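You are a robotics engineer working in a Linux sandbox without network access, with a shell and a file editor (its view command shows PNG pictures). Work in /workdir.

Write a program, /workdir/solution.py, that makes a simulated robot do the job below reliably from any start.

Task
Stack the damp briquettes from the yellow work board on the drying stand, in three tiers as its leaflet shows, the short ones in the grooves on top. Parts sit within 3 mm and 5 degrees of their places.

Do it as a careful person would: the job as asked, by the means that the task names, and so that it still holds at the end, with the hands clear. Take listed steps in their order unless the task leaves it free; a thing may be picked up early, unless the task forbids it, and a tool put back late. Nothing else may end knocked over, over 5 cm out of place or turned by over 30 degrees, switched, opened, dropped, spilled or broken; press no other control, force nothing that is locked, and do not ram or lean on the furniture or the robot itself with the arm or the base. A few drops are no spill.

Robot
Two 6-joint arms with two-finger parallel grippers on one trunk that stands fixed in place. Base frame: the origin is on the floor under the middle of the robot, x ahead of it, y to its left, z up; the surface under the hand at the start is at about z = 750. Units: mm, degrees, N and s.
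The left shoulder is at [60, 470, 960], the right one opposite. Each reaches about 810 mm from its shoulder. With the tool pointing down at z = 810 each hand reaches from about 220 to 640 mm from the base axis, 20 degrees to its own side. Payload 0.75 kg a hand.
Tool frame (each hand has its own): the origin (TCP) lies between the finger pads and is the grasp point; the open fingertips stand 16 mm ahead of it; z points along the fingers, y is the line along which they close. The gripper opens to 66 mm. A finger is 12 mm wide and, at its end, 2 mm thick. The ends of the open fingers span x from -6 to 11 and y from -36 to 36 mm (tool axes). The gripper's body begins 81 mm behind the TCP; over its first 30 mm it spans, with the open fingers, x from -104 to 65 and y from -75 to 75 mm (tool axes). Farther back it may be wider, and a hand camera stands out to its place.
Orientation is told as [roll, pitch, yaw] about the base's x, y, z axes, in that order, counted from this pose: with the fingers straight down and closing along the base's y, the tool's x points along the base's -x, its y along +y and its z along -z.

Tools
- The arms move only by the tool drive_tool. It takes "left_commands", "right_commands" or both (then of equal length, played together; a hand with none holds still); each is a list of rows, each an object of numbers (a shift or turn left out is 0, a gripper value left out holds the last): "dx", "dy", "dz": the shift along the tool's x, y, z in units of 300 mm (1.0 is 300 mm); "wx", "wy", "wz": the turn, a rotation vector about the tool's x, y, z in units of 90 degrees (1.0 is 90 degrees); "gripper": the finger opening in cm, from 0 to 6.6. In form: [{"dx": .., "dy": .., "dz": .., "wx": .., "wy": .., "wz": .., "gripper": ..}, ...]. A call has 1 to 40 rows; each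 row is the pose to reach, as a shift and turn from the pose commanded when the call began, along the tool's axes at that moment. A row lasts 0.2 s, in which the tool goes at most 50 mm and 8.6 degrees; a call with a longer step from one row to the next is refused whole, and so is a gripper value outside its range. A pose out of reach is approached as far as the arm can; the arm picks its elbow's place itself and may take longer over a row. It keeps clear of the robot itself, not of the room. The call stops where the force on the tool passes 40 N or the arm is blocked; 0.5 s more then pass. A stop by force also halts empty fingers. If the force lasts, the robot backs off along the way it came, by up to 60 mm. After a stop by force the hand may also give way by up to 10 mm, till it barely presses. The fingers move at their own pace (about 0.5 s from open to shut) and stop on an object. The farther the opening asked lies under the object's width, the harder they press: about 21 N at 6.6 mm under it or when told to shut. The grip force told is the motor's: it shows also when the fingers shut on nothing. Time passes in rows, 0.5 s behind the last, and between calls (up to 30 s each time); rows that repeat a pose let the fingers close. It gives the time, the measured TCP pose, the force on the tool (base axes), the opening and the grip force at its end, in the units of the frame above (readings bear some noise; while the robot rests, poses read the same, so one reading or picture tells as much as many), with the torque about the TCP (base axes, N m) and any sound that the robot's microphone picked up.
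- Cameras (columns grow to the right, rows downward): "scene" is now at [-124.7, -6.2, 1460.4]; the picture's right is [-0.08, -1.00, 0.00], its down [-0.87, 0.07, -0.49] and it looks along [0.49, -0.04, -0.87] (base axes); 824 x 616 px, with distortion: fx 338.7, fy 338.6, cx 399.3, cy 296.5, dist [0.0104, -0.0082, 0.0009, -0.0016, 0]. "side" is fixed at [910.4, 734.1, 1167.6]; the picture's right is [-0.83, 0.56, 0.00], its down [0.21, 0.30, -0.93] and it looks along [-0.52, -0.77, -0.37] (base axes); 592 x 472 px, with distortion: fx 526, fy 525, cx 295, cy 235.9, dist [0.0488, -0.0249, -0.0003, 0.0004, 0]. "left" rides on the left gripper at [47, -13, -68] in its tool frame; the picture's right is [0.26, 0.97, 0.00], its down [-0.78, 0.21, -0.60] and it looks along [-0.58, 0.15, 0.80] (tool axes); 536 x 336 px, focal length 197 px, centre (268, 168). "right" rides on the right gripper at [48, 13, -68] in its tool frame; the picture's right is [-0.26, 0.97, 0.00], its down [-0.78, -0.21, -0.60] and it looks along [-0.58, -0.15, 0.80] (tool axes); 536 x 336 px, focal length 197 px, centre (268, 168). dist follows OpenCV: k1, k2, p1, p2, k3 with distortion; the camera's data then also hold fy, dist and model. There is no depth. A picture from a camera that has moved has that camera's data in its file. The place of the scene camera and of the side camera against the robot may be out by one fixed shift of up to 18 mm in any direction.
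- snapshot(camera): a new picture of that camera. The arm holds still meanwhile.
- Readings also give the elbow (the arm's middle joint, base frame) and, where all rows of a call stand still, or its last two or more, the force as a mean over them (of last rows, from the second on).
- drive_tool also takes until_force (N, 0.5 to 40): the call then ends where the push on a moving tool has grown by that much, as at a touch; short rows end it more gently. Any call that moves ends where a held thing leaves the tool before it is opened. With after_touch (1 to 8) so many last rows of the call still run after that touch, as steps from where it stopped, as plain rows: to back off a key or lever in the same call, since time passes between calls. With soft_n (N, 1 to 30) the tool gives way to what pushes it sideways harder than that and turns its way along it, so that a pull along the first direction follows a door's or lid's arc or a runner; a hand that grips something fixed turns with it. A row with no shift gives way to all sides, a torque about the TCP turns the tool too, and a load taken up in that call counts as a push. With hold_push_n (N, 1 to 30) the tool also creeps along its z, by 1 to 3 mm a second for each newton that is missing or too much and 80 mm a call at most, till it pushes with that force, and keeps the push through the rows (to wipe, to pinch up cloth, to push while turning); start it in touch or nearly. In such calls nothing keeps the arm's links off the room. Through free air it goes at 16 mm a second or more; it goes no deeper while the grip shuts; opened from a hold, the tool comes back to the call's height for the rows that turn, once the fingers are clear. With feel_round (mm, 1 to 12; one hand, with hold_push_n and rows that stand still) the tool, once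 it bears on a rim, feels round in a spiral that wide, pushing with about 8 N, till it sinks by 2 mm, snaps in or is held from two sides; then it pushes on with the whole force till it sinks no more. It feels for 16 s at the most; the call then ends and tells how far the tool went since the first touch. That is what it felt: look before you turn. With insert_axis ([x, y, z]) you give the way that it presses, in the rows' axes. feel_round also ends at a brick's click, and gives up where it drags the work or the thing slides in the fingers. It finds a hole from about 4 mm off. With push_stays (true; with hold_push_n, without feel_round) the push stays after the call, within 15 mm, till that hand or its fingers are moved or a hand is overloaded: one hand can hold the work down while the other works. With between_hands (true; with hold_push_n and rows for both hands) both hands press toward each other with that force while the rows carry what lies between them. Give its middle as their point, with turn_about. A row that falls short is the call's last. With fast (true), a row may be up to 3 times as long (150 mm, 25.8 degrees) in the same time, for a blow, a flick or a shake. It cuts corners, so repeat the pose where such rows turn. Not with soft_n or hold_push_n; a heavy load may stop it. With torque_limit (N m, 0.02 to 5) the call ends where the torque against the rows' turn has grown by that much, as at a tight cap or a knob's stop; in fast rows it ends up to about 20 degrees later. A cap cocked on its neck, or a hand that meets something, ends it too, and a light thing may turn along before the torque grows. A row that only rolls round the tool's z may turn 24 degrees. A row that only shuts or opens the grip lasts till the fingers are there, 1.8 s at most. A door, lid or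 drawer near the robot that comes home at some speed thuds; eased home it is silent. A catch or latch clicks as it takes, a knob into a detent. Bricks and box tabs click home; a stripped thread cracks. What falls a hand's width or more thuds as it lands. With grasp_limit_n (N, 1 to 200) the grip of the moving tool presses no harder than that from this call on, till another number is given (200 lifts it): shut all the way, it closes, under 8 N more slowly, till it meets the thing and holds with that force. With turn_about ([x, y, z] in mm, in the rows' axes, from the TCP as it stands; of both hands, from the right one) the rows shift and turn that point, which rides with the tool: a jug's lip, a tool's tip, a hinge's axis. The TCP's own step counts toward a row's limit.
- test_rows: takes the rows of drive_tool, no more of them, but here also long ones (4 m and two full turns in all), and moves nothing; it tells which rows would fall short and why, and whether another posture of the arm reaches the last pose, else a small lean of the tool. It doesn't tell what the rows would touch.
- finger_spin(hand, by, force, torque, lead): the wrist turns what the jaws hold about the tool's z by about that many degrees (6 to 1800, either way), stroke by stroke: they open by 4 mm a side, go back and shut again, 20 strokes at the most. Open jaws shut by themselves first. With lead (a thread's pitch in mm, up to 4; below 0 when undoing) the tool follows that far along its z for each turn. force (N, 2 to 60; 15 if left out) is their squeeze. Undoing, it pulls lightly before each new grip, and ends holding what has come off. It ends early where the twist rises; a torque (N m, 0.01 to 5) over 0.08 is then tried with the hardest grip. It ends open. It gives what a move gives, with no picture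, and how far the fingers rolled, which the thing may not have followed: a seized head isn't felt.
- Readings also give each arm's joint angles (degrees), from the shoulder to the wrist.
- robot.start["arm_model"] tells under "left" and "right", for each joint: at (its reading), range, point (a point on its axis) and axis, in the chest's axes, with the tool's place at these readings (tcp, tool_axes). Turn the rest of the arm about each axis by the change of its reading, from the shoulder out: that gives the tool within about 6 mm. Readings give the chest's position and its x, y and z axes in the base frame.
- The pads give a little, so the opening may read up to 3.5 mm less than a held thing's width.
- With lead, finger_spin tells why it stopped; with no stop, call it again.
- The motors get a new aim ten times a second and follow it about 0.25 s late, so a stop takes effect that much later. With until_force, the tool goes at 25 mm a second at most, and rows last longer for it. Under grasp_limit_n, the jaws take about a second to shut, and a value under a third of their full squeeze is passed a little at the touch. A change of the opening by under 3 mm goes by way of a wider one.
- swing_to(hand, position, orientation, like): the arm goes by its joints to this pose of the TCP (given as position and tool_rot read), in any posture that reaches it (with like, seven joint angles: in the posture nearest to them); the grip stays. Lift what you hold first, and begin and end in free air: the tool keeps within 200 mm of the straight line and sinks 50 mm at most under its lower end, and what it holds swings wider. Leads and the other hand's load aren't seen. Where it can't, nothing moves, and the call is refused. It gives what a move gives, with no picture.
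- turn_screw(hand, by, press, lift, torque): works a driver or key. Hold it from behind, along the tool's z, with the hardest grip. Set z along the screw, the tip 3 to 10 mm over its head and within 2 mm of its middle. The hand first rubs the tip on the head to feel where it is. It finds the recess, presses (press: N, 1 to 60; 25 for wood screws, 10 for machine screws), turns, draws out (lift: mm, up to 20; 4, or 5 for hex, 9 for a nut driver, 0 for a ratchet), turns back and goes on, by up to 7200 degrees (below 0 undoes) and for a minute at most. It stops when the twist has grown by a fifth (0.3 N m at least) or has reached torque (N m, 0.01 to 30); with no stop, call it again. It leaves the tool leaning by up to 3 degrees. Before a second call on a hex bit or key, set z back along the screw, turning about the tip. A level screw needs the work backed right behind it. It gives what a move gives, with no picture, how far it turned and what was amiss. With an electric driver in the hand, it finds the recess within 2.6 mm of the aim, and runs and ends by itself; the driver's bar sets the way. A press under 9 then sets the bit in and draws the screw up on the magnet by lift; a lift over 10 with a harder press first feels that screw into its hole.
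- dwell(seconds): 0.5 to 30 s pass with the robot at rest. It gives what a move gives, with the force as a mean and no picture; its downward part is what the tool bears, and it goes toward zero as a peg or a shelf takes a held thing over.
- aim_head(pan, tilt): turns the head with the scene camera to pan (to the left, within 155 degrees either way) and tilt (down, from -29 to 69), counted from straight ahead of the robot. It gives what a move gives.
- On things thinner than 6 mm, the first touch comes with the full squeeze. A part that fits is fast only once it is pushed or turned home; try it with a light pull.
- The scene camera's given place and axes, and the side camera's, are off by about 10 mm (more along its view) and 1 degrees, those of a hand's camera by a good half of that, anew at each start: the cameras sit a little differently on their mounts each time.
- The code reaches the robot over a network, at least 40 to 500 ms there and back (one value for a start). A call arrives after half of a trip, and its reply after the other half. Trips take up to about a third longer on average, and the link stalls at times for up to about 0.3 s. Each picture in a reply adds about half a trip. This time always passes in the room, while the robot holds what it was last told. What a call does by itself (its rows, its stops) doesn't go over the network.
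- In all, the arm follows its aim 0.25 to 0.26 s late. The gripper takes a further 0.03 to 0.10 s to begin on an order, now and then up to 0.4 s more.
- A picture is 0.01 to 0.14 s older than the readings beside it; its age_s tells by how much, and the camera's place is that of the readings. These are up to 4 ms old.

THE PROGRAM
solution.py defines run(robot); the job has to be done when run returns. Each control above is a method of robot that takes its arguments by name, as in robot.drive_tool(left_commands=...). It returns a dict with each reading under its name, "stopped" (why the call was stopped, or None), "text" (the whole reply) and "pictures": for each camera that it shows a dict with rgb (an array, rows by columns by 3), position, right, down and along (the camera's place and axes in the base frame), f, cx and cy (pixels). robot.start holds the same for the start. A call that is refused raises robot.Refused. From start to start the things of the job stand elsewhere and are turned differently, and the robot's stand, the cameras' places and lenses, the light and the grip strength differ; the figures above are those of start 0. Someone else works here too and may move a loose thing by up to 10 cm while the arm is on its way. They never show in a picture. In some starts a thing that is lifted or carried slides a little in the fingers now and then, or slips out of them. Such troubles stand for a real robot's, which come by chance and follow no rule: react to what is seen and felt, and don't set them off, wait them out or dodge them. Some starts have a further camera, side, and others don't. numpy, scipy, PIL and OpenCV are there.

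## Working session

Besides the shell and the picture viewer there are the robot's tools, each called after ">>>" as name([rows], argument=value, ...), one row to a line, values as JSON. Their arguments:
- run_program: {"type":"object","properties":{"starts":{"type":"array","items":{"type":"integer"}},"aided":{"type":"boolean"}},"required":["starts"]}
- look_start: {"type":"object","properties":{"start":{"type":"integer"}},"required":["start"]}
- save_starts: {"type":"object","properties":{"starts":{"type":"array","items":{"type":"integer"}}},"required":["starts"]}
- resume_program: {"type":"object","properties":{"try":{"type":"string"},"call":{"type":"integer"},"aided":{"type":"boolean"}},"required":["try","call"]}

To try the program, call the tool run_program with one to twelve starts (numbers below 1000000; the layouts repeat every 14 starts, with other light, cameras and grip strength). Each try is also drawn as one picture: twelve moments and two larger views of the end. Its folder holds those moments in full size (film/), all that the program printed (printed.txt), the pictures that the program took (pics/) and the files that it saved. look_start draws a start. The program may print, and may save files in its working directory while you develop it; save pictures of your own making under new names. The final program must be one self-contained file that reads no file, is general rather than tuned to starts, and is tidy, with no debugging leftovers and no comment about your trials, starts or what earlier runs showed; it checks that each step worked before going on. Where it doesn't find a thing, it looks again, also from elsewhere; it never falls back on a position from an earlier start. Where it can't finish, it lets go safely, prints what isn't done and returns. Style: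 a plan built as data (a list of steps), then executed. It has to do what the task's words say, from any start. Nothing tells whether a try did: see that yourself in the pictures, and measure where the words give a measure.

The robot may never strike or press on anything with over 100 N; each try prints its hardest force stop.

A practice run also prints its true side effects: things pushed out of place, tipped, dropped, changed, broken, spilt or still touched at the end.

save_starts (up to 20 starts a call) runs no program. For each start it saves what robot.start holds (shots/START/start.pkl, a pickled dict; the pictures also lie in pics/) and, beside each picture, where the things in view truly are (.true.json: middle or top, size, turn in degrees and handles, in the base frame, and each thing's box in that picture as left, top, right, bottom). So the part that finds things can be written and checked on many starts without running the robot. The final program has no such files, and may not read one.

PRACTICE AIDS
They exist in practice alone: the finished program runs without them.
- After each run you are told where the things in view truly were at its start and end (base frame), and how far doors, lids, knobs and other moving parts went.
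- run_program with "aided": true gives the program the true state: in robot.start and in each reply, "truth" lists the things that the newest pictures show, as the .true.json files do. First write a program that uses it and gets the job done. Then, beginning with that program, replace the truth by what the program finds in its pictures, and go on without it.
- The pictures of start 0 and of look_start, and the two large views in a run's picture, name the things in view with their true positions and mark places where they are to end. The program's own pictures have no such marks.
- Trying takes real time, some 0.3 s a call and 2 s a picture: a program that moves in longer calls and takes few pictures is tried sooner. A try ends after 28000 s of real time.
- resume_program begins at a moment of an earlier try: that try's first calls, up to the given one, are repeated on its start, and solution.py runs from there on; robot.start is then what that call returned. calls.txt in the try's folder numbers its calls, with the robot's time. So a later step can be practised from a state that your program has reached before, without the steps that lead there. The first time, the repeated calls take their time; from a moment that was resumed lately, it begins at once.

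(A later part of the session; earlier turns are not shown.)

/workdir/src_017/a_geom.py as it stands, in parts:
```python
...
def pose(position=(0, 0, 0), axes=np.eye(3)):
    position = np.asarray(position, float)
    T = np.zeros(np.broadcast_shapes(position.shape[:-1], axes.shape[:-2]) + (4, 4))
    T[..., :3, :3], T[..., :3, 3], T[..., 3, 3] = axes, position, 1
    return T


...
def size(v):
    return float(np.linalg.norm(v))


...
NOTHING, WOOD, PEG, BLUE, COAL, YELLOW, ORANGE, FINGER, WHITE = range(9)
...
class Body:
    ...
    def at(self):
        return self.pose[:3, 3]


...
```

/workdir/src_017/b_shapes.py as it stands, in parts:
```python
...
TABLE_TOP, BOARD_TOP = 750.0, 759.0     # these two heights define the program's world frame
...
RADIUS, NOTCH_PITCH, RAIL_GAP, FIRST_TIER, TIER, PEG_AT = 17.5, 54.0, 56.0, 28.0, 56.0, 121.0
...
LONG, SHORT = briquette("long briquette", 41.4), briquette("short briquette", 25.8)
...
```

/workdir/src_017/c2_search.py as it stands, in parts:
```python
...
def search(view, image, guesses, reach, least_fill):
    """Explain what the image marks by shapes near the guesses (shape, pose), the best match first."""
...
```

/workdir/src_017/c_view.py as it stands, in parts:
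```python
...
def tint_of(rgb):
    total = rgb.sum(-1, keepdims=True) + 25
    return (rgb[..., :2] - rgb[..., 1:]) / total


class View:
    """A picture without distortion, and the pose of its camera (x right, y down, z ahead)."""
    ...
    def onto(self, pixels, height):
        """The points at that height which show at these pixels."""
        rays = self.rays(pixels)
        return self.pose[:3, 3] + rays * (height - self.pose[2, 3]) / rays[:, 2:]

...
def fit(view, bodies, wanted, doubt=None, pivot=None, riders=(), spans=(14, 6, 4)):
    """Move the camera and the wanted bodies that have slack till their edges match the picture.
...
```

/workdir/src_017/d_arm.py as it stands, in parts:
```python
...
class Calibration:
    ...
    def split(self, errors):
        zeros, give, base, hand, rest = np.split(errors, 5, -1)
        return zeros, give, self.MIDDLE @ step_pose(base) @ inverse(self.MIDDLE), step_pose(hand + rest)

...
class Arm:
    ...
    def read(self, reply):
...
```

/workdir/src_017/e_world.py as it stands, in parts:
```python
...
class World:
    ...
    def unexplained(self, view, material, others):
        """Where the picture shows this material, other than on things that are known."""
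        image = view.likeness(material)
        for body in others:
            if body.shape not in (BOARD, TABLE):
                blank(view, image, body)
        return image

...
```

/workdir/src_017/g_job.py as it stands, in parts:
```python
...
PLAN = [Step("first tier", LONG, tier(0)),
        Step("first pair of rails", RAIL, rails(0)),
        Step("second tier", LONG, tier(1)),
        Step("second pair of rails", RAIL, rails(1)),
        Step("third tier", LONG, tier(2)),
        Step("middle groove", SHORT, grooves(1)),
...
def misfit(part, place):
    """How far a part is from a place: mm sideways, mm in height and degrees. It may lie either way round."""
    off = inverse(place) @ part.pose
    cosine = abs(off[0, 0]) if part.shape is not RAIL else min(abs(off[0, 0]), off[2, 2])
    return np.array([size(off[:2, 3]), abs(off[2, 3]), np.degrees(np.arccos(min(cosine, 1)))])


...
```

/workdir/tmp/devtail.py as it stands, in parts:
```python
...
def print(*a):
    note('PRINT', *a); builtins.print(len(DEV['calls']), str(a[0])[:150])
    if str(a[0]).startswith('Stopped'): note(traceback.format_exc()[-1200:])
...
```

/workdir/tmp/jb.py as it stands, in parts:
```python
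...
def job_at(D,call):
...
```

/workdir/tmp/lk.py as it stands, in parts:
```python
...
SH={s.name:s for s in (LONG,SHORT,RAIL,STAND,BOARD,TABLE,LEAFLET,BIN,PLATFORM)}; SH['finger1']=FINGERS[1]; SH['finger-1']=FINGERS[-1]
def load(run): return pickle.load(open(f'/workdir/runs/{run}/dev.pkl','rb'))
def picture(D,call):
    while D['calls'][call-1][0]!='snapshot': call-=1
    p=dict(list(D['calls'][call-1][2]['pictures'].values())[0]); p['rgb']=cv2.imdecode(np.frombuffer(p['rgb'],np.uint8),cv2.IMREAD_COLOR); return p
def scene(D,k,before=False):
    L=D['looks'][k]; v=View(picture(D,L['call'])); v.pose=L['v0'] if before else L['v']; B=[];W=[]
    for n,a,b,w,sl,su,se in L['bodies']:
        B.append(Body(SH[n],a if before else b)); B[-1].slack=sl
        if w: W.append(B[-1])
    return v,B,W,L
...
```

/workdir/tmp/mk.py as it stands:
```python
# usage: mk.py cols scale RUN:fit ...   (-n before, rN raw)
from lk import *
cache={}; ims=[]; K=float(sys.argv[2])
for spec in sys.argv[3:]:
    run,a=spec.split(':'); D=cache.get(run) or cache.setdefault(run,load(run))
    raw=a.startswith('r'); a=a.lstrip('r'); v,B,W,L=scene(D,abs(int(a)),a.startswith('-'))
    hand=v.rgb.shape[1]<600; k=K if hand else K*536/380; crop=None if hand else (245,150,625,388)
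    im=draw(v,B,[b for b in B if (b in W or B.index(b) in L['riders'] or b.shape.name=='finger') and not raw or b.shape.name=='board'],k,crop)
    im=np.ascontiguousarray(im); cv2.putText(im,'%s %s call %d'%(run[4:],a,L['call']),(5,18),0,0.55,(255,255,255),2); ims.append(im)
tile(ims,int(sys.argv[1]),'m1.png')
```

View /workdir/tmp/m2.png

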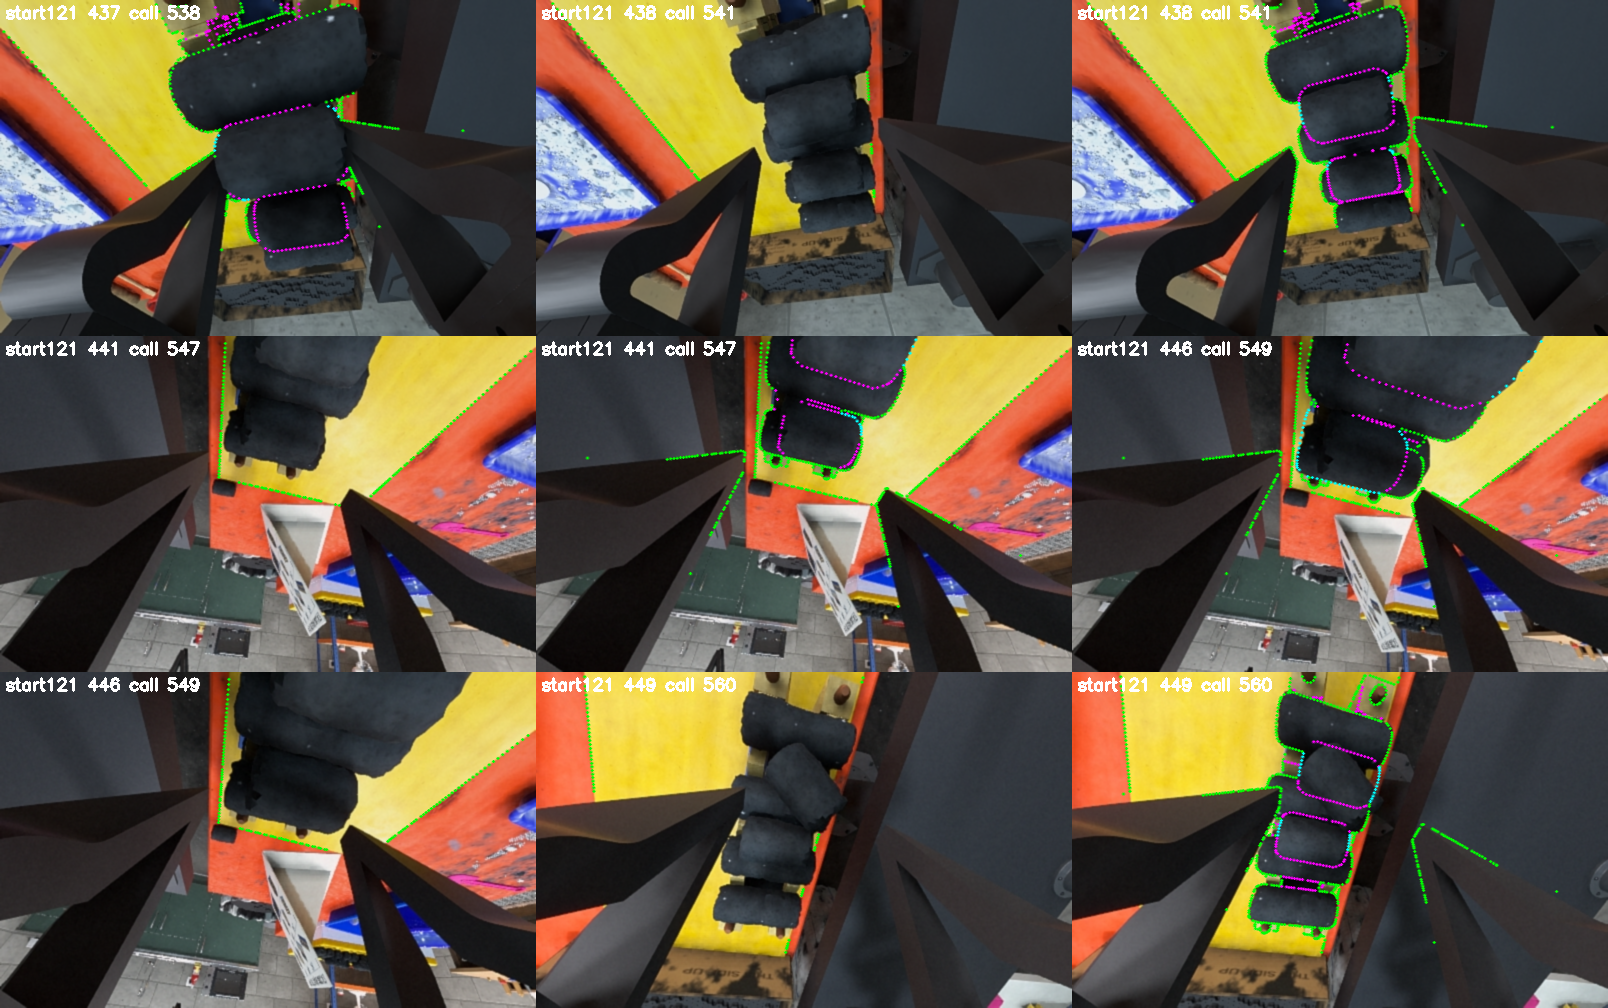

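View /workdir/tmp/m1.png

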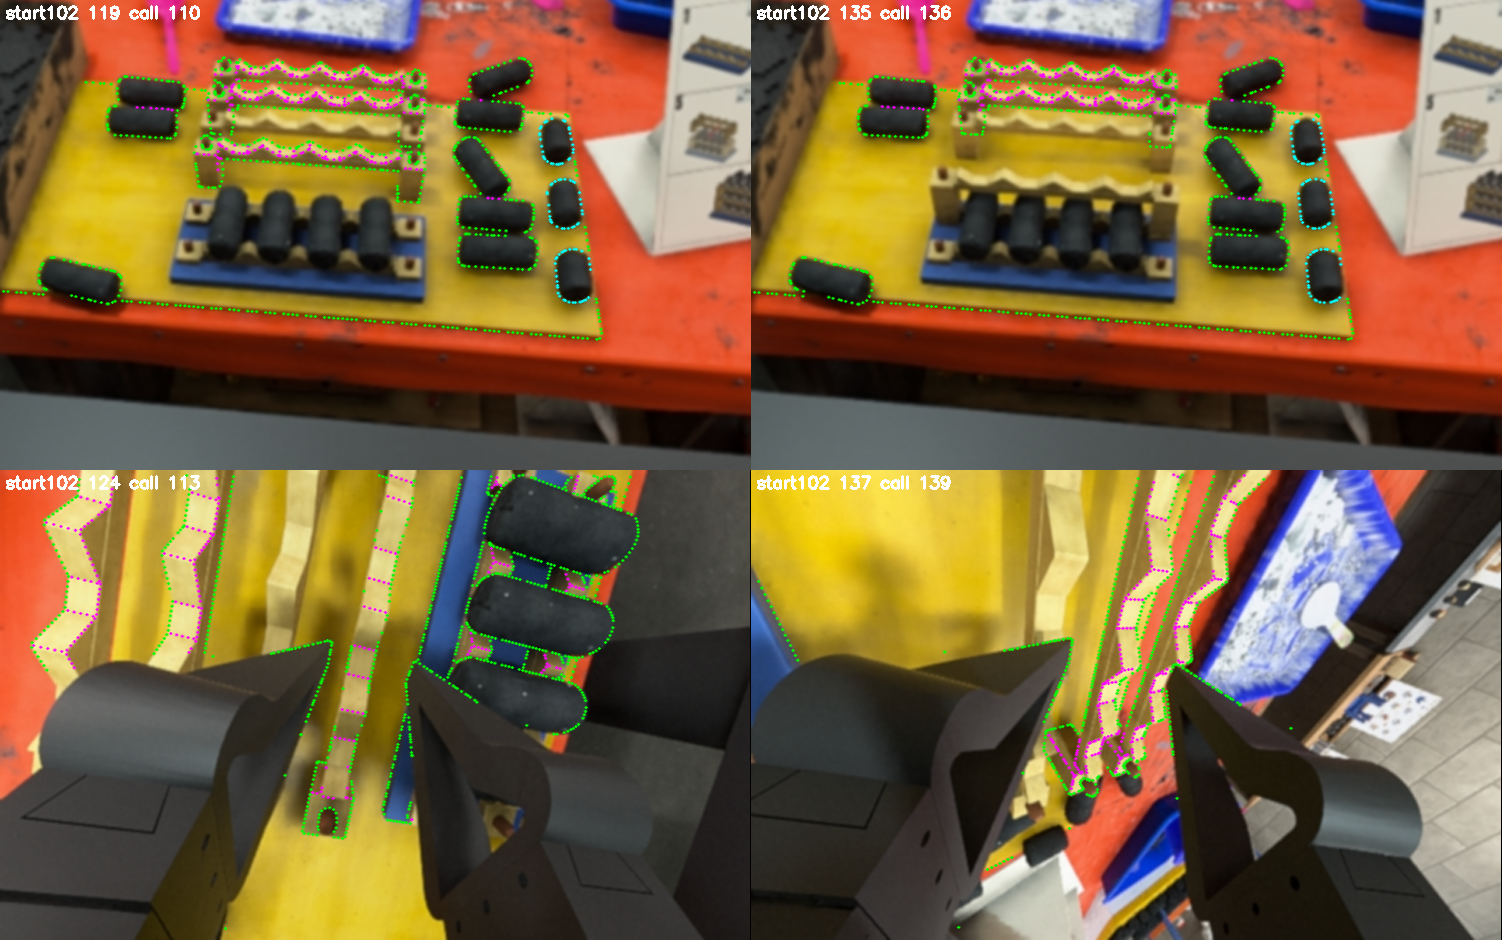

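```bash
cd /workdir && cp -r src src_018
cd tmp && cat lk.py jb.py t8.py; ls ../runs | tr '\n' ' ' | cut -c1-2500
```

```text
# usage: lk.py RUN cols fit# fit# ...   (negative: before the fit)
import sys
from sv import *
SH={s.name:s for s in (LONG,SHORT,RAIL,STAND,BOARD,TABLE,LEAFLET,BIN,PLATFORM)}; SH['finger1']=FINGERS[1]; SH['finger-1']=FINGERS[-1]
def load(run): return pickle.load(open(f'/workdir/runs/{run}/dev.pkl','rb'))
def picture(D,call):
    while D['calls'][call-1][0]!='snapshot': call-=1
    p=dict(list(D['calls'][call-1][2]['pictures'].values())[0]); p['rgb']=cv2.imdecode(np.frombuffer(p['rgb'],np.uint8),cv2.IMREAD_COLOR); return p
def scene(D,k,before=False):
    L=D['looks'][k]; v=View(picture(D,L['call'])); v.pose=L['v0'] if before else L['v']; B=[];W=[]
    for n,a,b,w,sl,su,se in L['bodies']:
        B.append(Body(SH[n],a if before else b)); B[-1].slack=sl
        if w: W.append(B[-1])
    return v,B,W,L
if __name__=='__main__':
    D=load(sys.argv[1]); ims=[]
    for a in sys.argv[3:]:
        raw=a.startswith('r'); a=a.lstrip('r')
        v,B,W,L=scene(D,abs(int(a)),a.startswith('-'))
        k=2 if v.rgb.shape[1]<600 else 2.5
        crop=None if v.rgb.shape[1]<600 else (230,140,680,400)
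        if raw:
            im=cv2.resize(np.clip(v.rgb,0,255).astype(np.uint8),None,fx=k,fy=k,interpolation=cv2.INTER_CUBIC)
            if crop: im=im[int(crop[1]*k):int(crop[3]*k),int(crop[0]*k):int(crop[2]*k)]
        else: im=draw(v,B,[b for b in B if b in W or b.shape.name=='finger'],k,crop)
        im=np.ascontiguousarray(im); cv2.putText(im,'%s call %d'%(a,L['call']),(5,22),0,0.7,(255,255,0),2); ims.append(im)
    tile(ims,int(sys.argv[2]),'m1.png')
# offline Job from a logged state: job=job_at(run, call)
from lk import *
exec(open('/workdir/src/g_job.py').read())
ALL_PLACES=[p for s in PLAN for p in s.places]
def job_at(D,call):
    class R: start=D['start']; Refused=Exception
    job=Job(R); s=D['end'] if call is None else D['states'][max(k for k in D['states'] if k<=call)]
    def body(n,T,i,extra): return Body(SH[n],np.array(T),None if i is None else ALL_PLACES[i])
    w=job.world=World.__new__(World); job.eye=s['eye']; w.mirages=[]; w.last_seen={s:[] for s in COUNTS}
    w.stand,w.board,w.table,w.platform=[body(*b) for b in s['fixed']]; w.clutter=[body(*b) for b in s['clutter']]; w.parts=[body(*b) for b in s['parts']]
    for a,d in zip(job.arms,s['arms']):
        a.calibration.errors,a.calibration.doubt,a.lags,a.mount,a.aim,a.joints,a.width=(d[k] for k in ('errors','doubt','lags','mount','aim','joints','width'))
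    for a in job.arms: a.lags=LAGS.copy()
    return job
# survey test on first scene pictures of dev runs: t8.py run...
from lk import *
for run in sys.argv[1:]:
    D=load(run); st=int(run.split('start')[1])%14; t=time.time()
    v=View(picture(D,D['looks'][0]['call'])); w=World(v); TB=true_bodies(st); to_true=TB[0].pose@inverse(w.stand.pose); out=[]; used=[]
    for b in TB[3:]:
        c=[p for p in w.parts if p.shape is b.shape]; mid=b.shape.corners.mean(0)
        p=min(c,key=lambda p:size(apply(to_true@p.pose,mid)-apply(b.pose,mid))); d=size(apply(to_true@p.pose,mid)-apply(b.pose,mid))
        if d>6 or upright(p)!=upright(b): out.append('%s@%s off %.0f %s'%(b.shape.name[:4],b.at[:2].round(),d,upright(p)))
        else: used.append(p)
    rest=['%s%s %.0f/%.0f'%(p.shape.name[:2],apply(to_true,p.at)[:2].round(),100*p.support,p.seen) for p in w.parts if p not in used]
    print(run,[len(w.loose(s)) for s in (LONG,SHORT,RAIL)],'min %.2f'%min(p.support for p in used if p.shape is LONG),out,rest,'table %.0f'%apply(inverse(w.board.pose),w.table.at)[0],'board',(inverse(w.stand.pose)@w.board.pose)[:2,3].round(1),len(w.clutter),'%.0fs'%(time.time()-t),flush=True)
002_start9 003_start0 004_start0 005_start13 005_start2 005_start4 005_start7 005_start8 006_start0 006_start1 006_start10 006_start11 006_start12 006_start3 006_start5 006_start6 006_start9 007_start0 008_start0 008_start13 008_start4 008_start8 009_start14 009_start15 009_start17 009_start18 009_start20 009_start21 009_start24 009_start27 010_start27 011_start28 011_start29 011_start31 011_start32 011_start33 011_start35 011_start36 011_start37 011_start38 011_start41 012_start28 013_start28 014_start42 014_start43 014_start45 014_start46 014_start47 014_start49 014_start50 014_start51 014_start52 014_start53 014_start54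 014_start55 015_start56 015_start57 015_start58 015_start59 015_start60 015_start61 015_start62 015_start63 015_start66 015_start67 015_start68 015_start69 016_start70 016_start71 016_start73 016_start74 016_start75 016_start77 016_start78 016_start79 016_start80 016_start81 016_start82 016_start83 017_start85 017_start86 017_start87 017_start88 017_start89 017_start90 017_start91 017_start93 017_start94 017_start95 017_start96 017_start97 018_start100 018_start101 018_start102 018_start103 018_start104 018_start105 018_start106 018_start107 018_start108 018_start109 018_start98 018_start99 019_start102 019_start107 019_start116 019_start121 019_start130 019_start135 019_start144 019_start158 
```

```bash
cd /workdir/tmp && cat sv.py | head -50; grep -h SURVEY ../runs/01[5679]_*/log.txt | head -0; python3 - <<'E'
import glob,re
for f in sorted(glob.glob('../runs/01[45679]_*/log.txt')):
    L=open(f).read().split('\n'); s=[re.search(r'SURVEY (\[.*\])',l).group(1) for l in L if 'SURVEY' in l]
    if s and s[0]!='[12, 3, 4]': print(f.split('/')[2],s[0],end='; ')
E
cat > t20.py <<'E'
from jb import *
D=load('019_start102'); job=job_at(D,135); w=job.world
view=View(picture(D,136)); view.pose=job.eye
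wood=w.unexplained(view,WOOD,w.bodies)
width = int(22 * view.f[0] / size(view.pose[:3, 3] - w.stand.at)) | 1
green, disc = view.rgb[..., 1], cv2.getStructuringElement(cv2.MORPH_ELLIPSE, (width, width))
dip = cv2.GaussianBlur(cv2.morphologyEx(green, cv2.MORPH_CLOSE, disc) - green, (0, 0), width / 8)
m1=(dip == cv2.dilate(dip, disc))
bw=cv2.blur(np.maximum(wood, 0), (width, width)); t=tint_of(view.rgb)[...,0]
print('\nwidth',width)
for r,c in np.argwhere(m1&(dip>0.12*green)):
    p=view.onto(np.array([[c,r]]),BOARD_TOP+TIER+5)[0]
    if 520<p[0]<720 and -90<p[1]<210: print(c,r,p.round(),'dip %.2f tint %.2f wood %.2f'%(dip[r,c]/green[r,c],t[r,c],bw[r,c]))
a=np.clip(view.rgb,0,255).astype(np.uint8)[160:290,320:480]; b=cv2.cvtColor(((wood+1)*127).astype(np.uint8),cv2.COLOR_GRAY2RGB)[160:290,320:480]
cv2.imwrite('m1.png',cv2.resize(np.hstack([a,b])[...,::-1],None,fx=5,fy=5,interpolation=cv2.INTER_CUBIC))
E
OMP_NUM_THREADS=1 python3 t20.py
```

```text
import pickle, time, json
from PIL import Image
for m in ('a_geom','b_shapes','c_view','c2_search','d_arm','e_world','f_plan'): exec(open(f'/workdir/src/{m}.py').read())
np.set_printoptions(linewidth=200,suppress=True,precision=2)
def survey_pic(st):
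    if st in (2,4,7,8,13):
        return [r for t,r,c in pickle.load(open(f'/workdir/runs/005_start{st}/log.pkl','rb')) if t.startswith('snap scene')][0]['pictures']['scene']
    return [r for t,h,c,r in pickle.load(open(f'/workdir/runs/006_start{st}/log.pkl','rb'))[1] if t=='survey'][0]['pictures']['scene']
def tile(ims,cols,out):
    h=max(i.shape[0] for i in ims);w=max(i.shape[1] for i in ims)
    M=np.zeros((h*((len(ims)+cols-1)//cols),w*cols,3),np.uint8)
    for k,i in enumerate(ims): M[k//cols*h:k//cols*h+i.shape[0],k%cols*w:k%cols*w+i.shape[1]]=i
    Image.fromarray(M).save('/workdir/tmp/'+out)
def truth(st):
    T={}
    for c in ['scene','left','right','side']:
        for t in json.load(open(f'/workdir/shots/{st}/pics/000_{c}.true.json'))['things']: T[(t['name'],tuple(t['centre']))]=t
    r0=min(k[1] for k in T if 'rail' in k[0])
    return (r0[0]-104,r0[1]),[(n,np.array(c),t['yaw']) for (n,c),t in sorted(T.items())]
def draw(view,bodies,wanted,k=2,crop=None):
    im=cv2.resize(np.clip(view.rgb,0,255).astype(np.uint8),None,fx=k,fy=k,interpolation=cv2.INTER_CUBIC)
    e=visible_edges(view,bodies,wanted,pitch=3)
    for p,s,b in zip(e.pixel,e.sides,e.body):
        q=(p+.5)*k-.5
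        cv2.circle(im,(int(q[0]*8),int(q[1]*8)),7,((0,255,255) if bodies[b].shape is SHORT else (0,255,0)) if s[0]!=s[1] else (255,0,255),-1,cv2.LINE_AA,3)
    if crop: im=im[int(crop[1]*k):int(crop[3]*k),int(crop[0]*k):int(crop[2]*k)]
    return im
def true_bodies(st):
    (sx,sy),T=truth(st)
    B=[Body(STAND,pose((sx,sy,759),turn(Z,-90))),Body(BOARD,pose((sx+95,sy,759))),Body(TABLE,pose((sx-160,sy,750)))]
    for n,c,yaw in T:
        if 'rail' in n:
            if c[2]>770: B.append(Body(RAIL,pose(c-(0,0,35),turn(Z,yaw))))
            else: B.append(Body(RAIL,pose(c,turn(Z,yaw))@pose(axes=turn(X,-90))@pose((0,0,-35))))
        else: B.append(Body(LONG,pose(c+(0,0,.5),turn(Z,yaw))))
    return B
014_start49 [11, 3, 4]; 014_start51 [11, 3, 4]; 014_start52 [12, 2, 4]; 015_start63 [11, 3, 4]; 015_start66 [12, 2, 4]; 016_start75 [12, 2, 4]; 016_start77 [11, 3, 4]; 016_start79 [11, 3, 4]; 016_start80 [12, 2, 4]; 017_start89 [12, 2, 4]; 017_start91 [11, 3, 4]; 017_start93 [11, 3, 4]; 017_start94 [12, 2, 4]; 019_start102 [12, 3, 3]; 019_start107 [11, 3, 4]; 019_start121 [11, 3, 3]; 019_start135 [11, 3, 4]; 
width 9
358 183 [692. 181. 820.] dip 1.07 tint 0.17 wood 0.02
414 185 [698.  40. 820.] dip 0.12 tint 0.26 wood 0.07
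379 190 [670. 125. 820.] dip 0.59 tint 0.18 wood 0.02
386 190 [671. 108. 820.] dip 0.54 tint 0.16 wood 0.02
454 190 [688. -60. 820.] dip 1.04 tint 0.14 wood 0.00
408 191 [673.  54. 820.] dip 0.62 tint 0.15 wood 0.00
419 193 [668.  26. 820.] dip 0.65 tint 0.23 wood 0.02
431 193 [671.  -4. 820.] dip 0.81 tint 0.17 wood 0.01
355 195 [645. 182. 820.] dip 1.47 tint 0.18 wood 0.02
452 197 [661. -55. 820.] dip 1.22 tint 0.10 wood 0.00
380 201 [629. 118. 820.] dip 0.65 tint 0.10 wood 0.00
386 202 [627. 104. 820.] dip 0.69 tint 0.10 wood 0.00
404 202 [631.  60. 820.] dip 0.75 tint 0.11 wood 0.00
454 202 [643. -60. 820.] dip 1.40 tint 0.15 wood 0.00
356 203 [617. 175. 820.] dip 1.05 tint 0.09 wood 0.00
409 204 [625.  48. 820.] dip 0.78 tint 0.11 wood 0.01
428 204 [630.   2. 820.] dip 0.82 tint 0.11 wood 0.00
416 205 [623.  31. 820.] dip 0.73 tint 0.11 wood 0.00
352 209 [595. 181. 820.] dip 1.71 tint 0.18 wood 0.18
452 210 [614. -56. 820.] dip 1.13 tint 0.10 wood 0.00
360 214 [579. 160. 820.] dip 0.33 tint 0.10 wood 0.01
378 214 [583. 118. 820.] dip 0.40 tint 0.10 wood 0.34
385 216 [578. 101. 820.] dip 0.45 tint 0.10 wood 0.33
403 216 [582.  59. 820.] dip 0.47 tint 0.10 wood 0.27
454 216 [594. -61. 820.] dip 1.41 tint 0.16 wood 0.00
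425 218 [580.   7. 820.] dip 0.51 tint 0.11 wood 0.14
446 220 [578. -42. 820.] dip 0.31 tint 0.10 wood 0.10
460 222 [575. -75. 820.] dip 0.20 tint 0.07 wood 0.65
355 228 [532. 165. 820.] dip 0.32 tint 0.12 wood 0.00
444 232 [539. -38. 820.] dip 0.20 tint 0.10 wood 0.00
454 236 [528. -61. 820.] dip 0.31 tint 0.12 wood 0.11
```

View /workdir/tmp/m1.png

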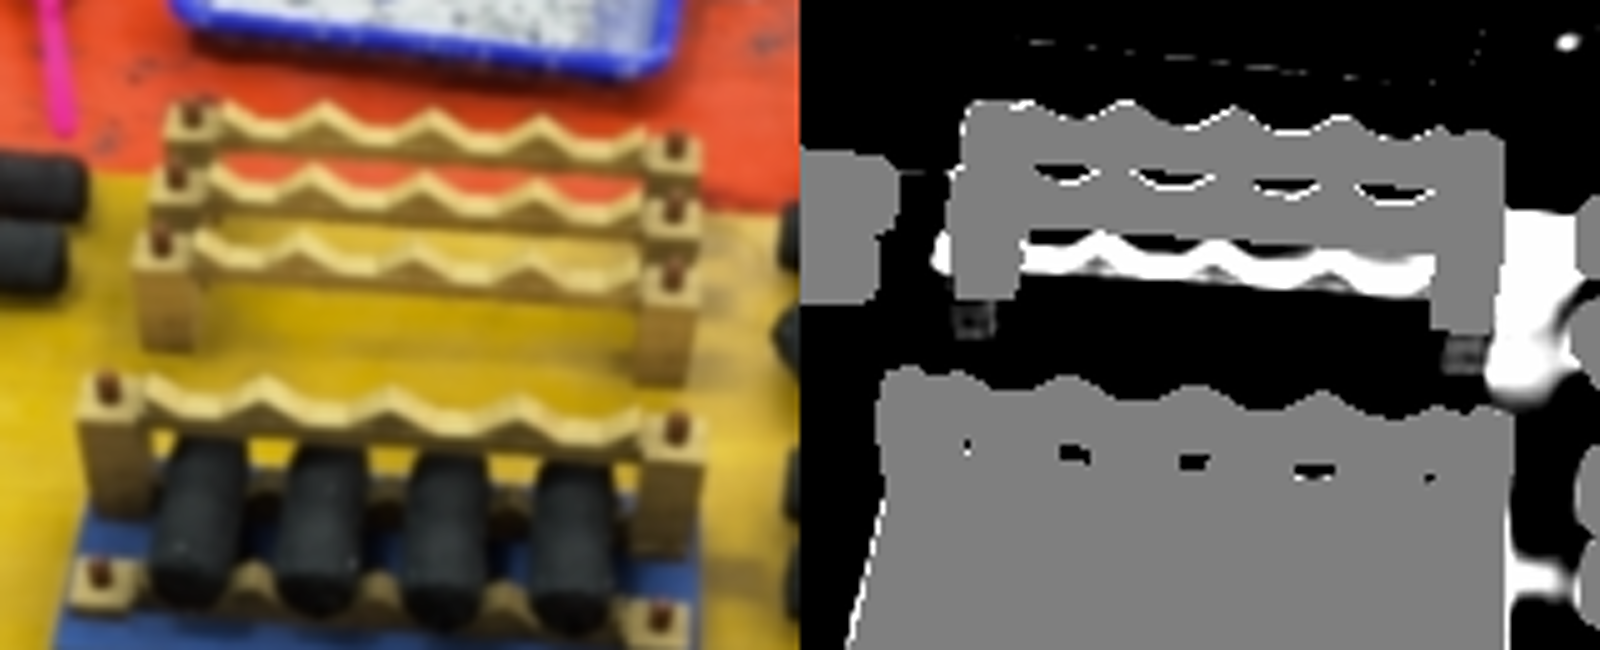

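```bash
cd /workdir/tmp && head -12 ../runs/019_start102/log.txt | grep fit | cut -c1-220; grep -m8 "fit#" ../runs/019_start102/log.txt | cut -c1-220; grep -m8 "fit#" ../runs/019_start121/log.txt | cut -c1-220; grep SURVEY ../runs/019_start121/log.txt | cut -c1-40 | head -14 | tr '\n' ';'; OMP_NUM_THREADS=1 python3 mk.py 2 1.4 019_start102:2 019_start102:4 019_start121:2 019_start121:4; cat ../runs/018_start102/pics/010_scene.json
```

```text
8 14   fit#0 step 0.0 0.0 -4.3 -0.3 -0.1 -0.0 | st85/282 bo67/210 0.2s
8 14   fit#1 step 0.0 -0.0 -1.2 -0.1 -0.1 -0.0 | st85/278 bo81/171 0.2s
8 14   fit#2 step 0.0 0.0 0.0 0.0 0.0 0.0 | ra93/96 ra88/134 ra59/102 ra74/93 0.1s
8 14   fit#6 step 0.0 0.0 0.0 0.0 0.0 0.0 | lo100/28 lo100/37 lo97/35 lo97/38 lo100/32 lo84/25 lo100/28 lo100/25 lo100/30 lo100/21 lo100/16 lo100/16 sh100/28 sh100/27 sh100/29 sh29/14 sh32/28 sh22/18 sh37/19 0.2s
8 14   fit#7 step -0.0 0.0 1.0 -0.1 -0.1 0.0 | st85/283 bo100/99 ra91/96 ra86/140 ra70/111 lo100/29 lo100/38 lo100/36 lo100/37 lo100/30 lo92/25 lo100/29 lo100/25 lo100/29 lo100/22 lo100/18 lo95/18 sh100/27 sh100/27 sh100
11 42   fit#8 step 3.0 3.0 -12.6 0.0 0.1 -0.1 | fi88/41 fi97/39 0.0s
11 42   fit#9 step -8.2 -1.7 -1.3 0.2 1.5 -0.8 | st88/380 bo100/53 ra91/224 0.3s
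13 46   fit#10 step 0.0 0.1 -0.0 0.0 0.0 -0.0 | fi75/36 fi97/38 0.0s
8 14   fit#0 step 0.0 0.0 -4.3 -0.3 -0.1 -0.0 | st85/282 bo67/210 0.2s
8 14   fit#1 step 0.0 -0.0 -1.2 -0.1 -0.1 -0.0 | st85/278 bo81/171 0.2s
8 14   fit#2 step 0.0 0.0 0.0 0.0 0.0 0.0 | ra93/96 ra88/134 ra59/102 ra74/93 0.1s
8 14   fit#6 step 0.0 0.0 0.0 0.0 0.0 0.0 | lo100/28 lo100/37 lo97/35 lo97/38 lo100/32 lo84/25 lo100/28 lo100/25 lo100/30 lo100/21 lo100/16 lo100/16 sh100/28 sh100/27 sh100/29 sh29/14 sh32/28 sh22/18 sh37/19 0.2s
8 14   fit#7 step -0.0 0.0 1.0 -0.1 -0.1 0.0 | st85/283 bo100/99 ra91/96 ra86/140 ra70/111 lo100/29 lo100/38 lo100/36 lo100/37 lo100/30 lo92/25 lo100/29 lo100/25 lo100/29 lo100/22 lo100/18 lo95/18 sh100/27 sh100/27 sh100
11 42   fit#8 step 3.0 3.0 -12.6 0.0 0.1 -0.1 | fi88/41 fi97/39 0.0s
11 42   fit#9 step -8.2 -1.7 -1.3 0.2 1.5 -0.8 | st88/380 bo100/53 ra91/224 0.3s
13 46   fit#10 step 0.0 0.1 -0.0 0.0 0.0 -0.0 | fi75/36 fi97/38 0.0s
7 15   fit#0 step 0.0 0.0 -10.5 0.4 -0.1 -0.0 | st88/325 bo69/228 0.3s
7 15   fit#1 step 0.0 -0.0 -2.4 0.1 -0.2 0.0 | st86/328 bo81/193 0.3s
7 15   fit#2 step 0.0 0.0 0.0 0.0 0.0 0.0 | ra92/109 ra87/147 ra75/86 ra61/120 ra36/130 0.2s
7 15   fit#3 step 0.0 0.0 0.0 0.0 0.0 0.0 | ra33/146 ra48/114 0.1s
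7 15   fit#8 step 0.0 0.0 0.0 0.0 0.0 0.0 | lo100/37 lo100/36 lo100/37 lo100/37 lo100/36 lo97/39 lo100/38 lo100/32 lo100/38 lo100/31 lo100/31 sh100/31 sh100/29 sh90/29 lo30/23 0.1s
7 15   fit#9 step 0.0 0.0 0.7 -0.0 0.0 0.0 | st85/333 bo100/135 ra92/115 ra85/151 ra73/119 lo100/37 lo100/34 lo100/37 lo100/36 lo100/36 lo97/38 lo100/40 lo100/33 lo100/38 lo100/31 lo100/27 sh100/28 sh100/28 sh87/31 0.2s
10 41   fit#10 step -4.0 -3.1 3.7 0.2 0.0 -0.7 | fi64/53 fi96/47 0.0s
10 41   fit#11 step -4.5 -4.5 1.9 -1.1 0.8 0.0 | st85/346 bo91/67 ra95/244 0.3s
22 76 SURVEY [11, 3, 3] cpu 32;44 131 SURVEY [10, 3, 3] cpu 45;66 186 SURVEY [9, 3, 3] cpu 59;88 241 SURVEY [8, 3, 3] cpu 72;112 299 SURVEY [7, 3, 3] cpu 85;144 366 SURVEY [7, 3, 2] cpu 97;170 424 SURVEY [7, 3, 1] cpu 106;191 473 SURVEY [6, 3, 1] cpu 113;219 530 SURVEY [5, 3, 1] cpu 121;241 580 SURVEY [4, 3, 1] cpu 130;267 636 SURVEY [3, 3, 1] cpu 137;291 686 SURVEY [4, 3, 0] cpu 144;322 783 SURVEY [4, 3, 1] cpu 173;346 835 SURVEY [4, 3, 1] cpu 178;{"position": [-114.6, 8.0, 1470.2], "right": [0.0862, -0.9963, 0.0], "down": [-0.8051, -0.0696, -0.589], "along": [0.5869, 0.0508, -0.8081], "f": 397.8, "cx": 399.3, "cy": 296.5, "fy": 397.7, "dist": [0.0104, -0.0082, 0.0009, -0.0016, 0], "model": "radial", "age_s": 0.028}
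```

```bash
cd /workdir/tmp && python3 - <<'E'
import glob,re
rows=[]
for f in sorted(glob.glob('../runs/01[145679]_*/log.txt')):
    L=[l for l in open(f).read().split('\n')[:8] if 'fit#' in l]
    r=[re.findall(r'ra(\d+)/(\d+)',l) for l in L if 'st' not in l.split('|')[1] and 'ra' in l.split('|')[1]]
    rows.append((f.split('/')[2][9:],[[int(a) for a,b in x] for x in r]))
for n,r in rows: print(n,r,end='; ')
E
```

```text
28 [[90, 85, 86, 87]]; 29 [[87, 80, 67, 78]]; 31 [[92, 85, 82, 69]]; 32 [[69, 83, 89, 71]]; 33 [[91, 82, 81, 73]]; 35 [[89, 82, 82, 83]]; 36 [[94, 89, 82, 76]]; 37 [[93, 87, 83, 77]]; 38 [[91, 85, 83, 78]]; 41 [[81, 81, 82]]; 42 [[88, 86, 90, 82]]; 43 [[90, 82, 68, 80]]; 45 [[81, 84, 78, 58]]; 46 [[76, 85, 95, 83]]; 47 [[97, 91, 82, 89]]; 49 [[86, 82, 81, 81]]; 50 [[95, 87, 79, 79]]; 51 [[95, 88, 86, 83]]; 52 [[92, 88, 72, 83]]; 53 [[86, 94, 81, 86]]; 54 [[82, 86, 73, 74]]; 55 [[86, 77, 80]]; 56 [[95, 83, 91, 80]]; 57 [[92, 81, 75, 78]]; 58 [[86, 93, 84, 83]]; 59 [[94, 87, 87, 79]]; 60 [[72, 81, 94, 73]]; 61 [[93, 87, 83, 78]]; 62 [[86, 82, 83]]; 63 [[89, 83, 80, 72]]; 66 [[89, 86, 82, 77]]; 67 [[91, 87, 87, 75]]; 68 [[86, 79, 90, 85]]; 69 [[77, 84, 79]]; 70 [[95, 86, 90, 86]]; 71 [[86, 90, 87, 76]]; 73 [[96, 89, 81, 83]]; 74 [[88, 95, 85, 76]]; 75 [[93, 86, 78, 85]]; 77 [[88, 83, 81, 76]]; 78 [[86, 76, 81, 72]]; 79 [[91, 88, 77, 85]]; 80 [[87, 90, 84, 71]]; 81 [[90, 82, 76, 73]]; 82 [[86, 77, 91, 72]]; 83 [[74, 77, 85]]; 85 [[93, 86, 82, 74]]; 86 [[87, 86, 72, 81]]; 87 [[92, 86, 79, 74]]; 88 [[87, 85, 74, 81]]; 89 [[82, 78, 82, 63]]; 90 [[84, 81, 78]]; 91 [[87, 83, 77, 76]]; 93 [[93, 85, 81, 84]]; 94 [[83, 83, 74, 80]]; 95 [[94, 80, 76]]; 96 [[84, 72, 90, 78]]; 97 [[86, 84, 84]]; 102 [[93, 88, 59, 74]]; 107 [[83, 88, 79, 73]]; 116 [[92, 85, 87, 73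]]; 121 [[92, 87, 75, 61, 36], [33, 48]]; 130 [[93, 81, 76, 79]]; 135 [[93, 88, 84, 84]]; 144 [[92, 86, 80, 79]]; 158 [[93, 89, 86, 82]]; 
```

```bash
cd /workdir/tmp && cat > q25.py <<'E'
# post-release looks at shorts: free fit vs constrained fit vs an empty groove
import glob,re
from jb import *
PL=[p for s in PLAN if s.shape is SHORT for p in s.places]; out=[]
for f in sorted(glob.glob('../runs/01[679]_*/log.txt')):
    run=f.split('/')[2]; L=open(f).read().split('\n'); D=None
    for i,l in enumerate(L):
        if 'PLACED SH' in l or 'short briquette does not sit' in l:
            k=int([re.search(r'fit#(\d+)',x).group(1) for x in L[max(0,i-4):i] if 'fit#' in x and 'step' in x][-1]); D=D or load(run)
            v,B,W,K=scene(D,k); S=B[0].pose; shorts=[(b,r) for b,r in zip(B,K['bodies']) if b.shape is SHORT and b.at[2]>900]
            b,r=min(shorts,key=lambda x:size(x[0].at-K['pivot'][:3,3])); T=min((S@p for p in PL),key=lambda T:size(T[:3,3]-b.at))
            free=(r[5],r[6],*misfit(b,T)); b.pose=T; b.slack=np.array([2,2,.5,.01,.5,2])*0.5; fit(v,B,[b],spans=(6,4)); con=(b.support,b.seen,*misfit(b,T))
            alt=[]
            for d in ((8,0,0),(-8,0,0),(0,8,0),(0,-8,0)):
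                b.pose=T@pose(d); fit(v,B,[b],spans=(6,4)); alt.append(b.support)
            out.append((run,k,free,con,alt))
            if 'PLACED' not in l or con[0]<0.62 or free[2]>2.0: print(run,k,'free',np.round(free,2),'con',np.round(con,2),'alt',np.round(alt,2),'' if 'PLACED' in l else 'ALARM')
A=np.array([o[2]+o[3]+(np.mean(o[4]),) for o in out]); print(len(A)); print(np.percentile(A,[0,2,10,50,90,98,100],axis=0))
pickle.dump(out,open('q25.pkl','wb'))
E
OMP_NUM_THREADS=1 python3 q25.py; python3 - <<'E'
import glob,re,numpy as np
M=[]
for f in sorted(glob.glob('../runs/01[5679]_*/log.txt')):
    L=open(f).read().split('\n')
    for i,l in enumerate(L):
        if ' TAKE ' in l:
            j=i+1; d=[]
            while j<len(L) and not any(w in L[j] for w in (' grip (','PRINT',' PUT ')):
                m=re.search(r'drive . (\d+) miss (\S+) (\S+) (\S+)',L[j])
                if m: d.append((int(m.group(1)),np.linalg.norm([float(x) for x in m.groups()[1:]])))
                j+=1
            if ' grip (0' in L[j]:
                big=[x for x in d if x[0]>1]; M.append((big[-1][1],d[-1][1],f.split('/')[2],l.split()[0],l.split()[4]))
print(len(M)); print(np.percentile([m[:2] for m in M],[50,90,99,100],axis=0).round(1))
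for m in sorted(M,key=lambda m:-m[0])[:12]: print(np.round(m[:2],1),m[2:])
E
```

```text
016_start70 340 free [ 0.59 32.2   0.36  0.27  0.79] con [ 0.59 30.    0.31  0.01  0.02] alt [0.17 0.13 0.33 0.21] 
016_start73 325 free [ 0.67 36.4   0.49  0.44  0.9 ] con [ 0.6  33.4   0.41  0.01  0.04] alt [0.13 0.18 0.35 0.13] 
016_start75 402 free [ 0.68 35.2   2.13  0.71  1.12] con [ 0.59 35.8   0.44  0.02  0.02] alt [0.12 0.13 0.31 0.31] 
016_start81 395 free [ 0.53 34.6   0.45  1.03  0.64] con [ 0.5  36.2   0.52  0.02  0.02] alt [0.07 0.18 0.21 0.2 ] 
016_start82 479 free [ 0.48 22.8   0.69  0.36  0.3 ] con [ 0.48 30.6   0.13  0.01  0.03] alt [0.24 0.2  0.05 0.12] 
017_start85 376 free [ 0.66 34.8   0.4   0.77  0.62] con [ 0.61 34.8   0.2   0.01  0.02] alt [0.27 0.26 0.25 0.3 ] 
017_start87 370 free [ 0.46 33.2   1.93  2.06  1.49] con [ 0.59 32.    0.13  0.01  0.05] alt [0.2  0.18 0.31 0.26] ALARM
017_start88 455 free [ 0.68 27.2   0.74  1.68  0.34] con [ 0.59 31.4   0.15  0.02  0.04] alt [0.16 0.12 0.24 0.22] 
017_start93 373 free [ 0.73 21.2   0.51  0.14  0.7 ] con [ 0.54 19.4   0.09  0.    0.02] alt [0.38 0.36 0.26 0.28] 
017_start95 322 free [ 0.71 32.    4.82  0.39  0.76] con [ 0.73 33.    0.34  0.    0.07] alt [0.3  0.32 0.3  0.38] ALARM
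019_start121 438 free [ 0.76 33.8   4.35  0.04  1.11] con [ 0.73 33.4   0.16  0.    0.1 ] alt [0.35 0.46 0.17 0.41] ALARM
019_start130 356 free [ 0.54 35.    0.32  0.43  0.83] con [ 0.55 34.6   0.14  0.    0.07] alt [0.39 0.32 0.2  0.2 ] 
019_start130 370 free [ 0.57 36.2   0.43  0.84  0.09] con [ 0.59 36.2   0.26  0.    0.01] alt [0.45 0.29 0.23 0.23] 
91
[[ 0.46 21.2   0.05  0.    0.09  0.48 19.4   0.02  0.    0.    0.16]
 [ 0.52 22.96  0.09  0.02  0.12  0.53 24.56  0.06  0.    0.    0.17]
 [ 0.64 26.    0.17  0.15  0.29  0.6  28.    0.1   0.    0.01  0.22]
 [ 0.76 32.8   0.5   0.44  0.64  0.75 32.8   0.3   0.01  0.04  0.31]
 [ 0.87 35.2   1.1   1.05  1.1   0.85 35.2   0.52  0.02  0.1   0.38]
 [ 0.91 36.6   2.58  1.44  1.49  0.9  36.2   0.73  0.02  0.12  0.42]
 [ 0.93 37.6   4.82  2.06  1.61  0.93 36.4   0.88  0.02  0.15  0.43]]
976
[[ 1.3  0.9]
 [ 2.4  1.8]
 [ 4.2  5.1]
 [21.3 21.3]]
[21.3 21.3] ('019_start102', '136', 'rail')
[19.1 20.5] ('015_start68', '287', 'rail')
[7.4 2.5] ('016_start73', '525', 'short')
[7.3 1.8] ('017_start89', '262', 'rail')
[5.1 7.1] ('015_start66', '394', 'long')
[4.9 7.5] ('017_start91', '312', 'long')
[4.7 6.8] ('016_start80', '387', 'long')
[4.6 1.1] ('016_start79', '356', 'long')
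[4.6 0.9] ('017_start96', '196', 'long')
[4.6 1.2] ('016_start73', '93', 'long')
[4.1 0.5] ('015_start58', '274', 'rail')
[4.1 1.2] ('017_start94', '507', 'short')
```

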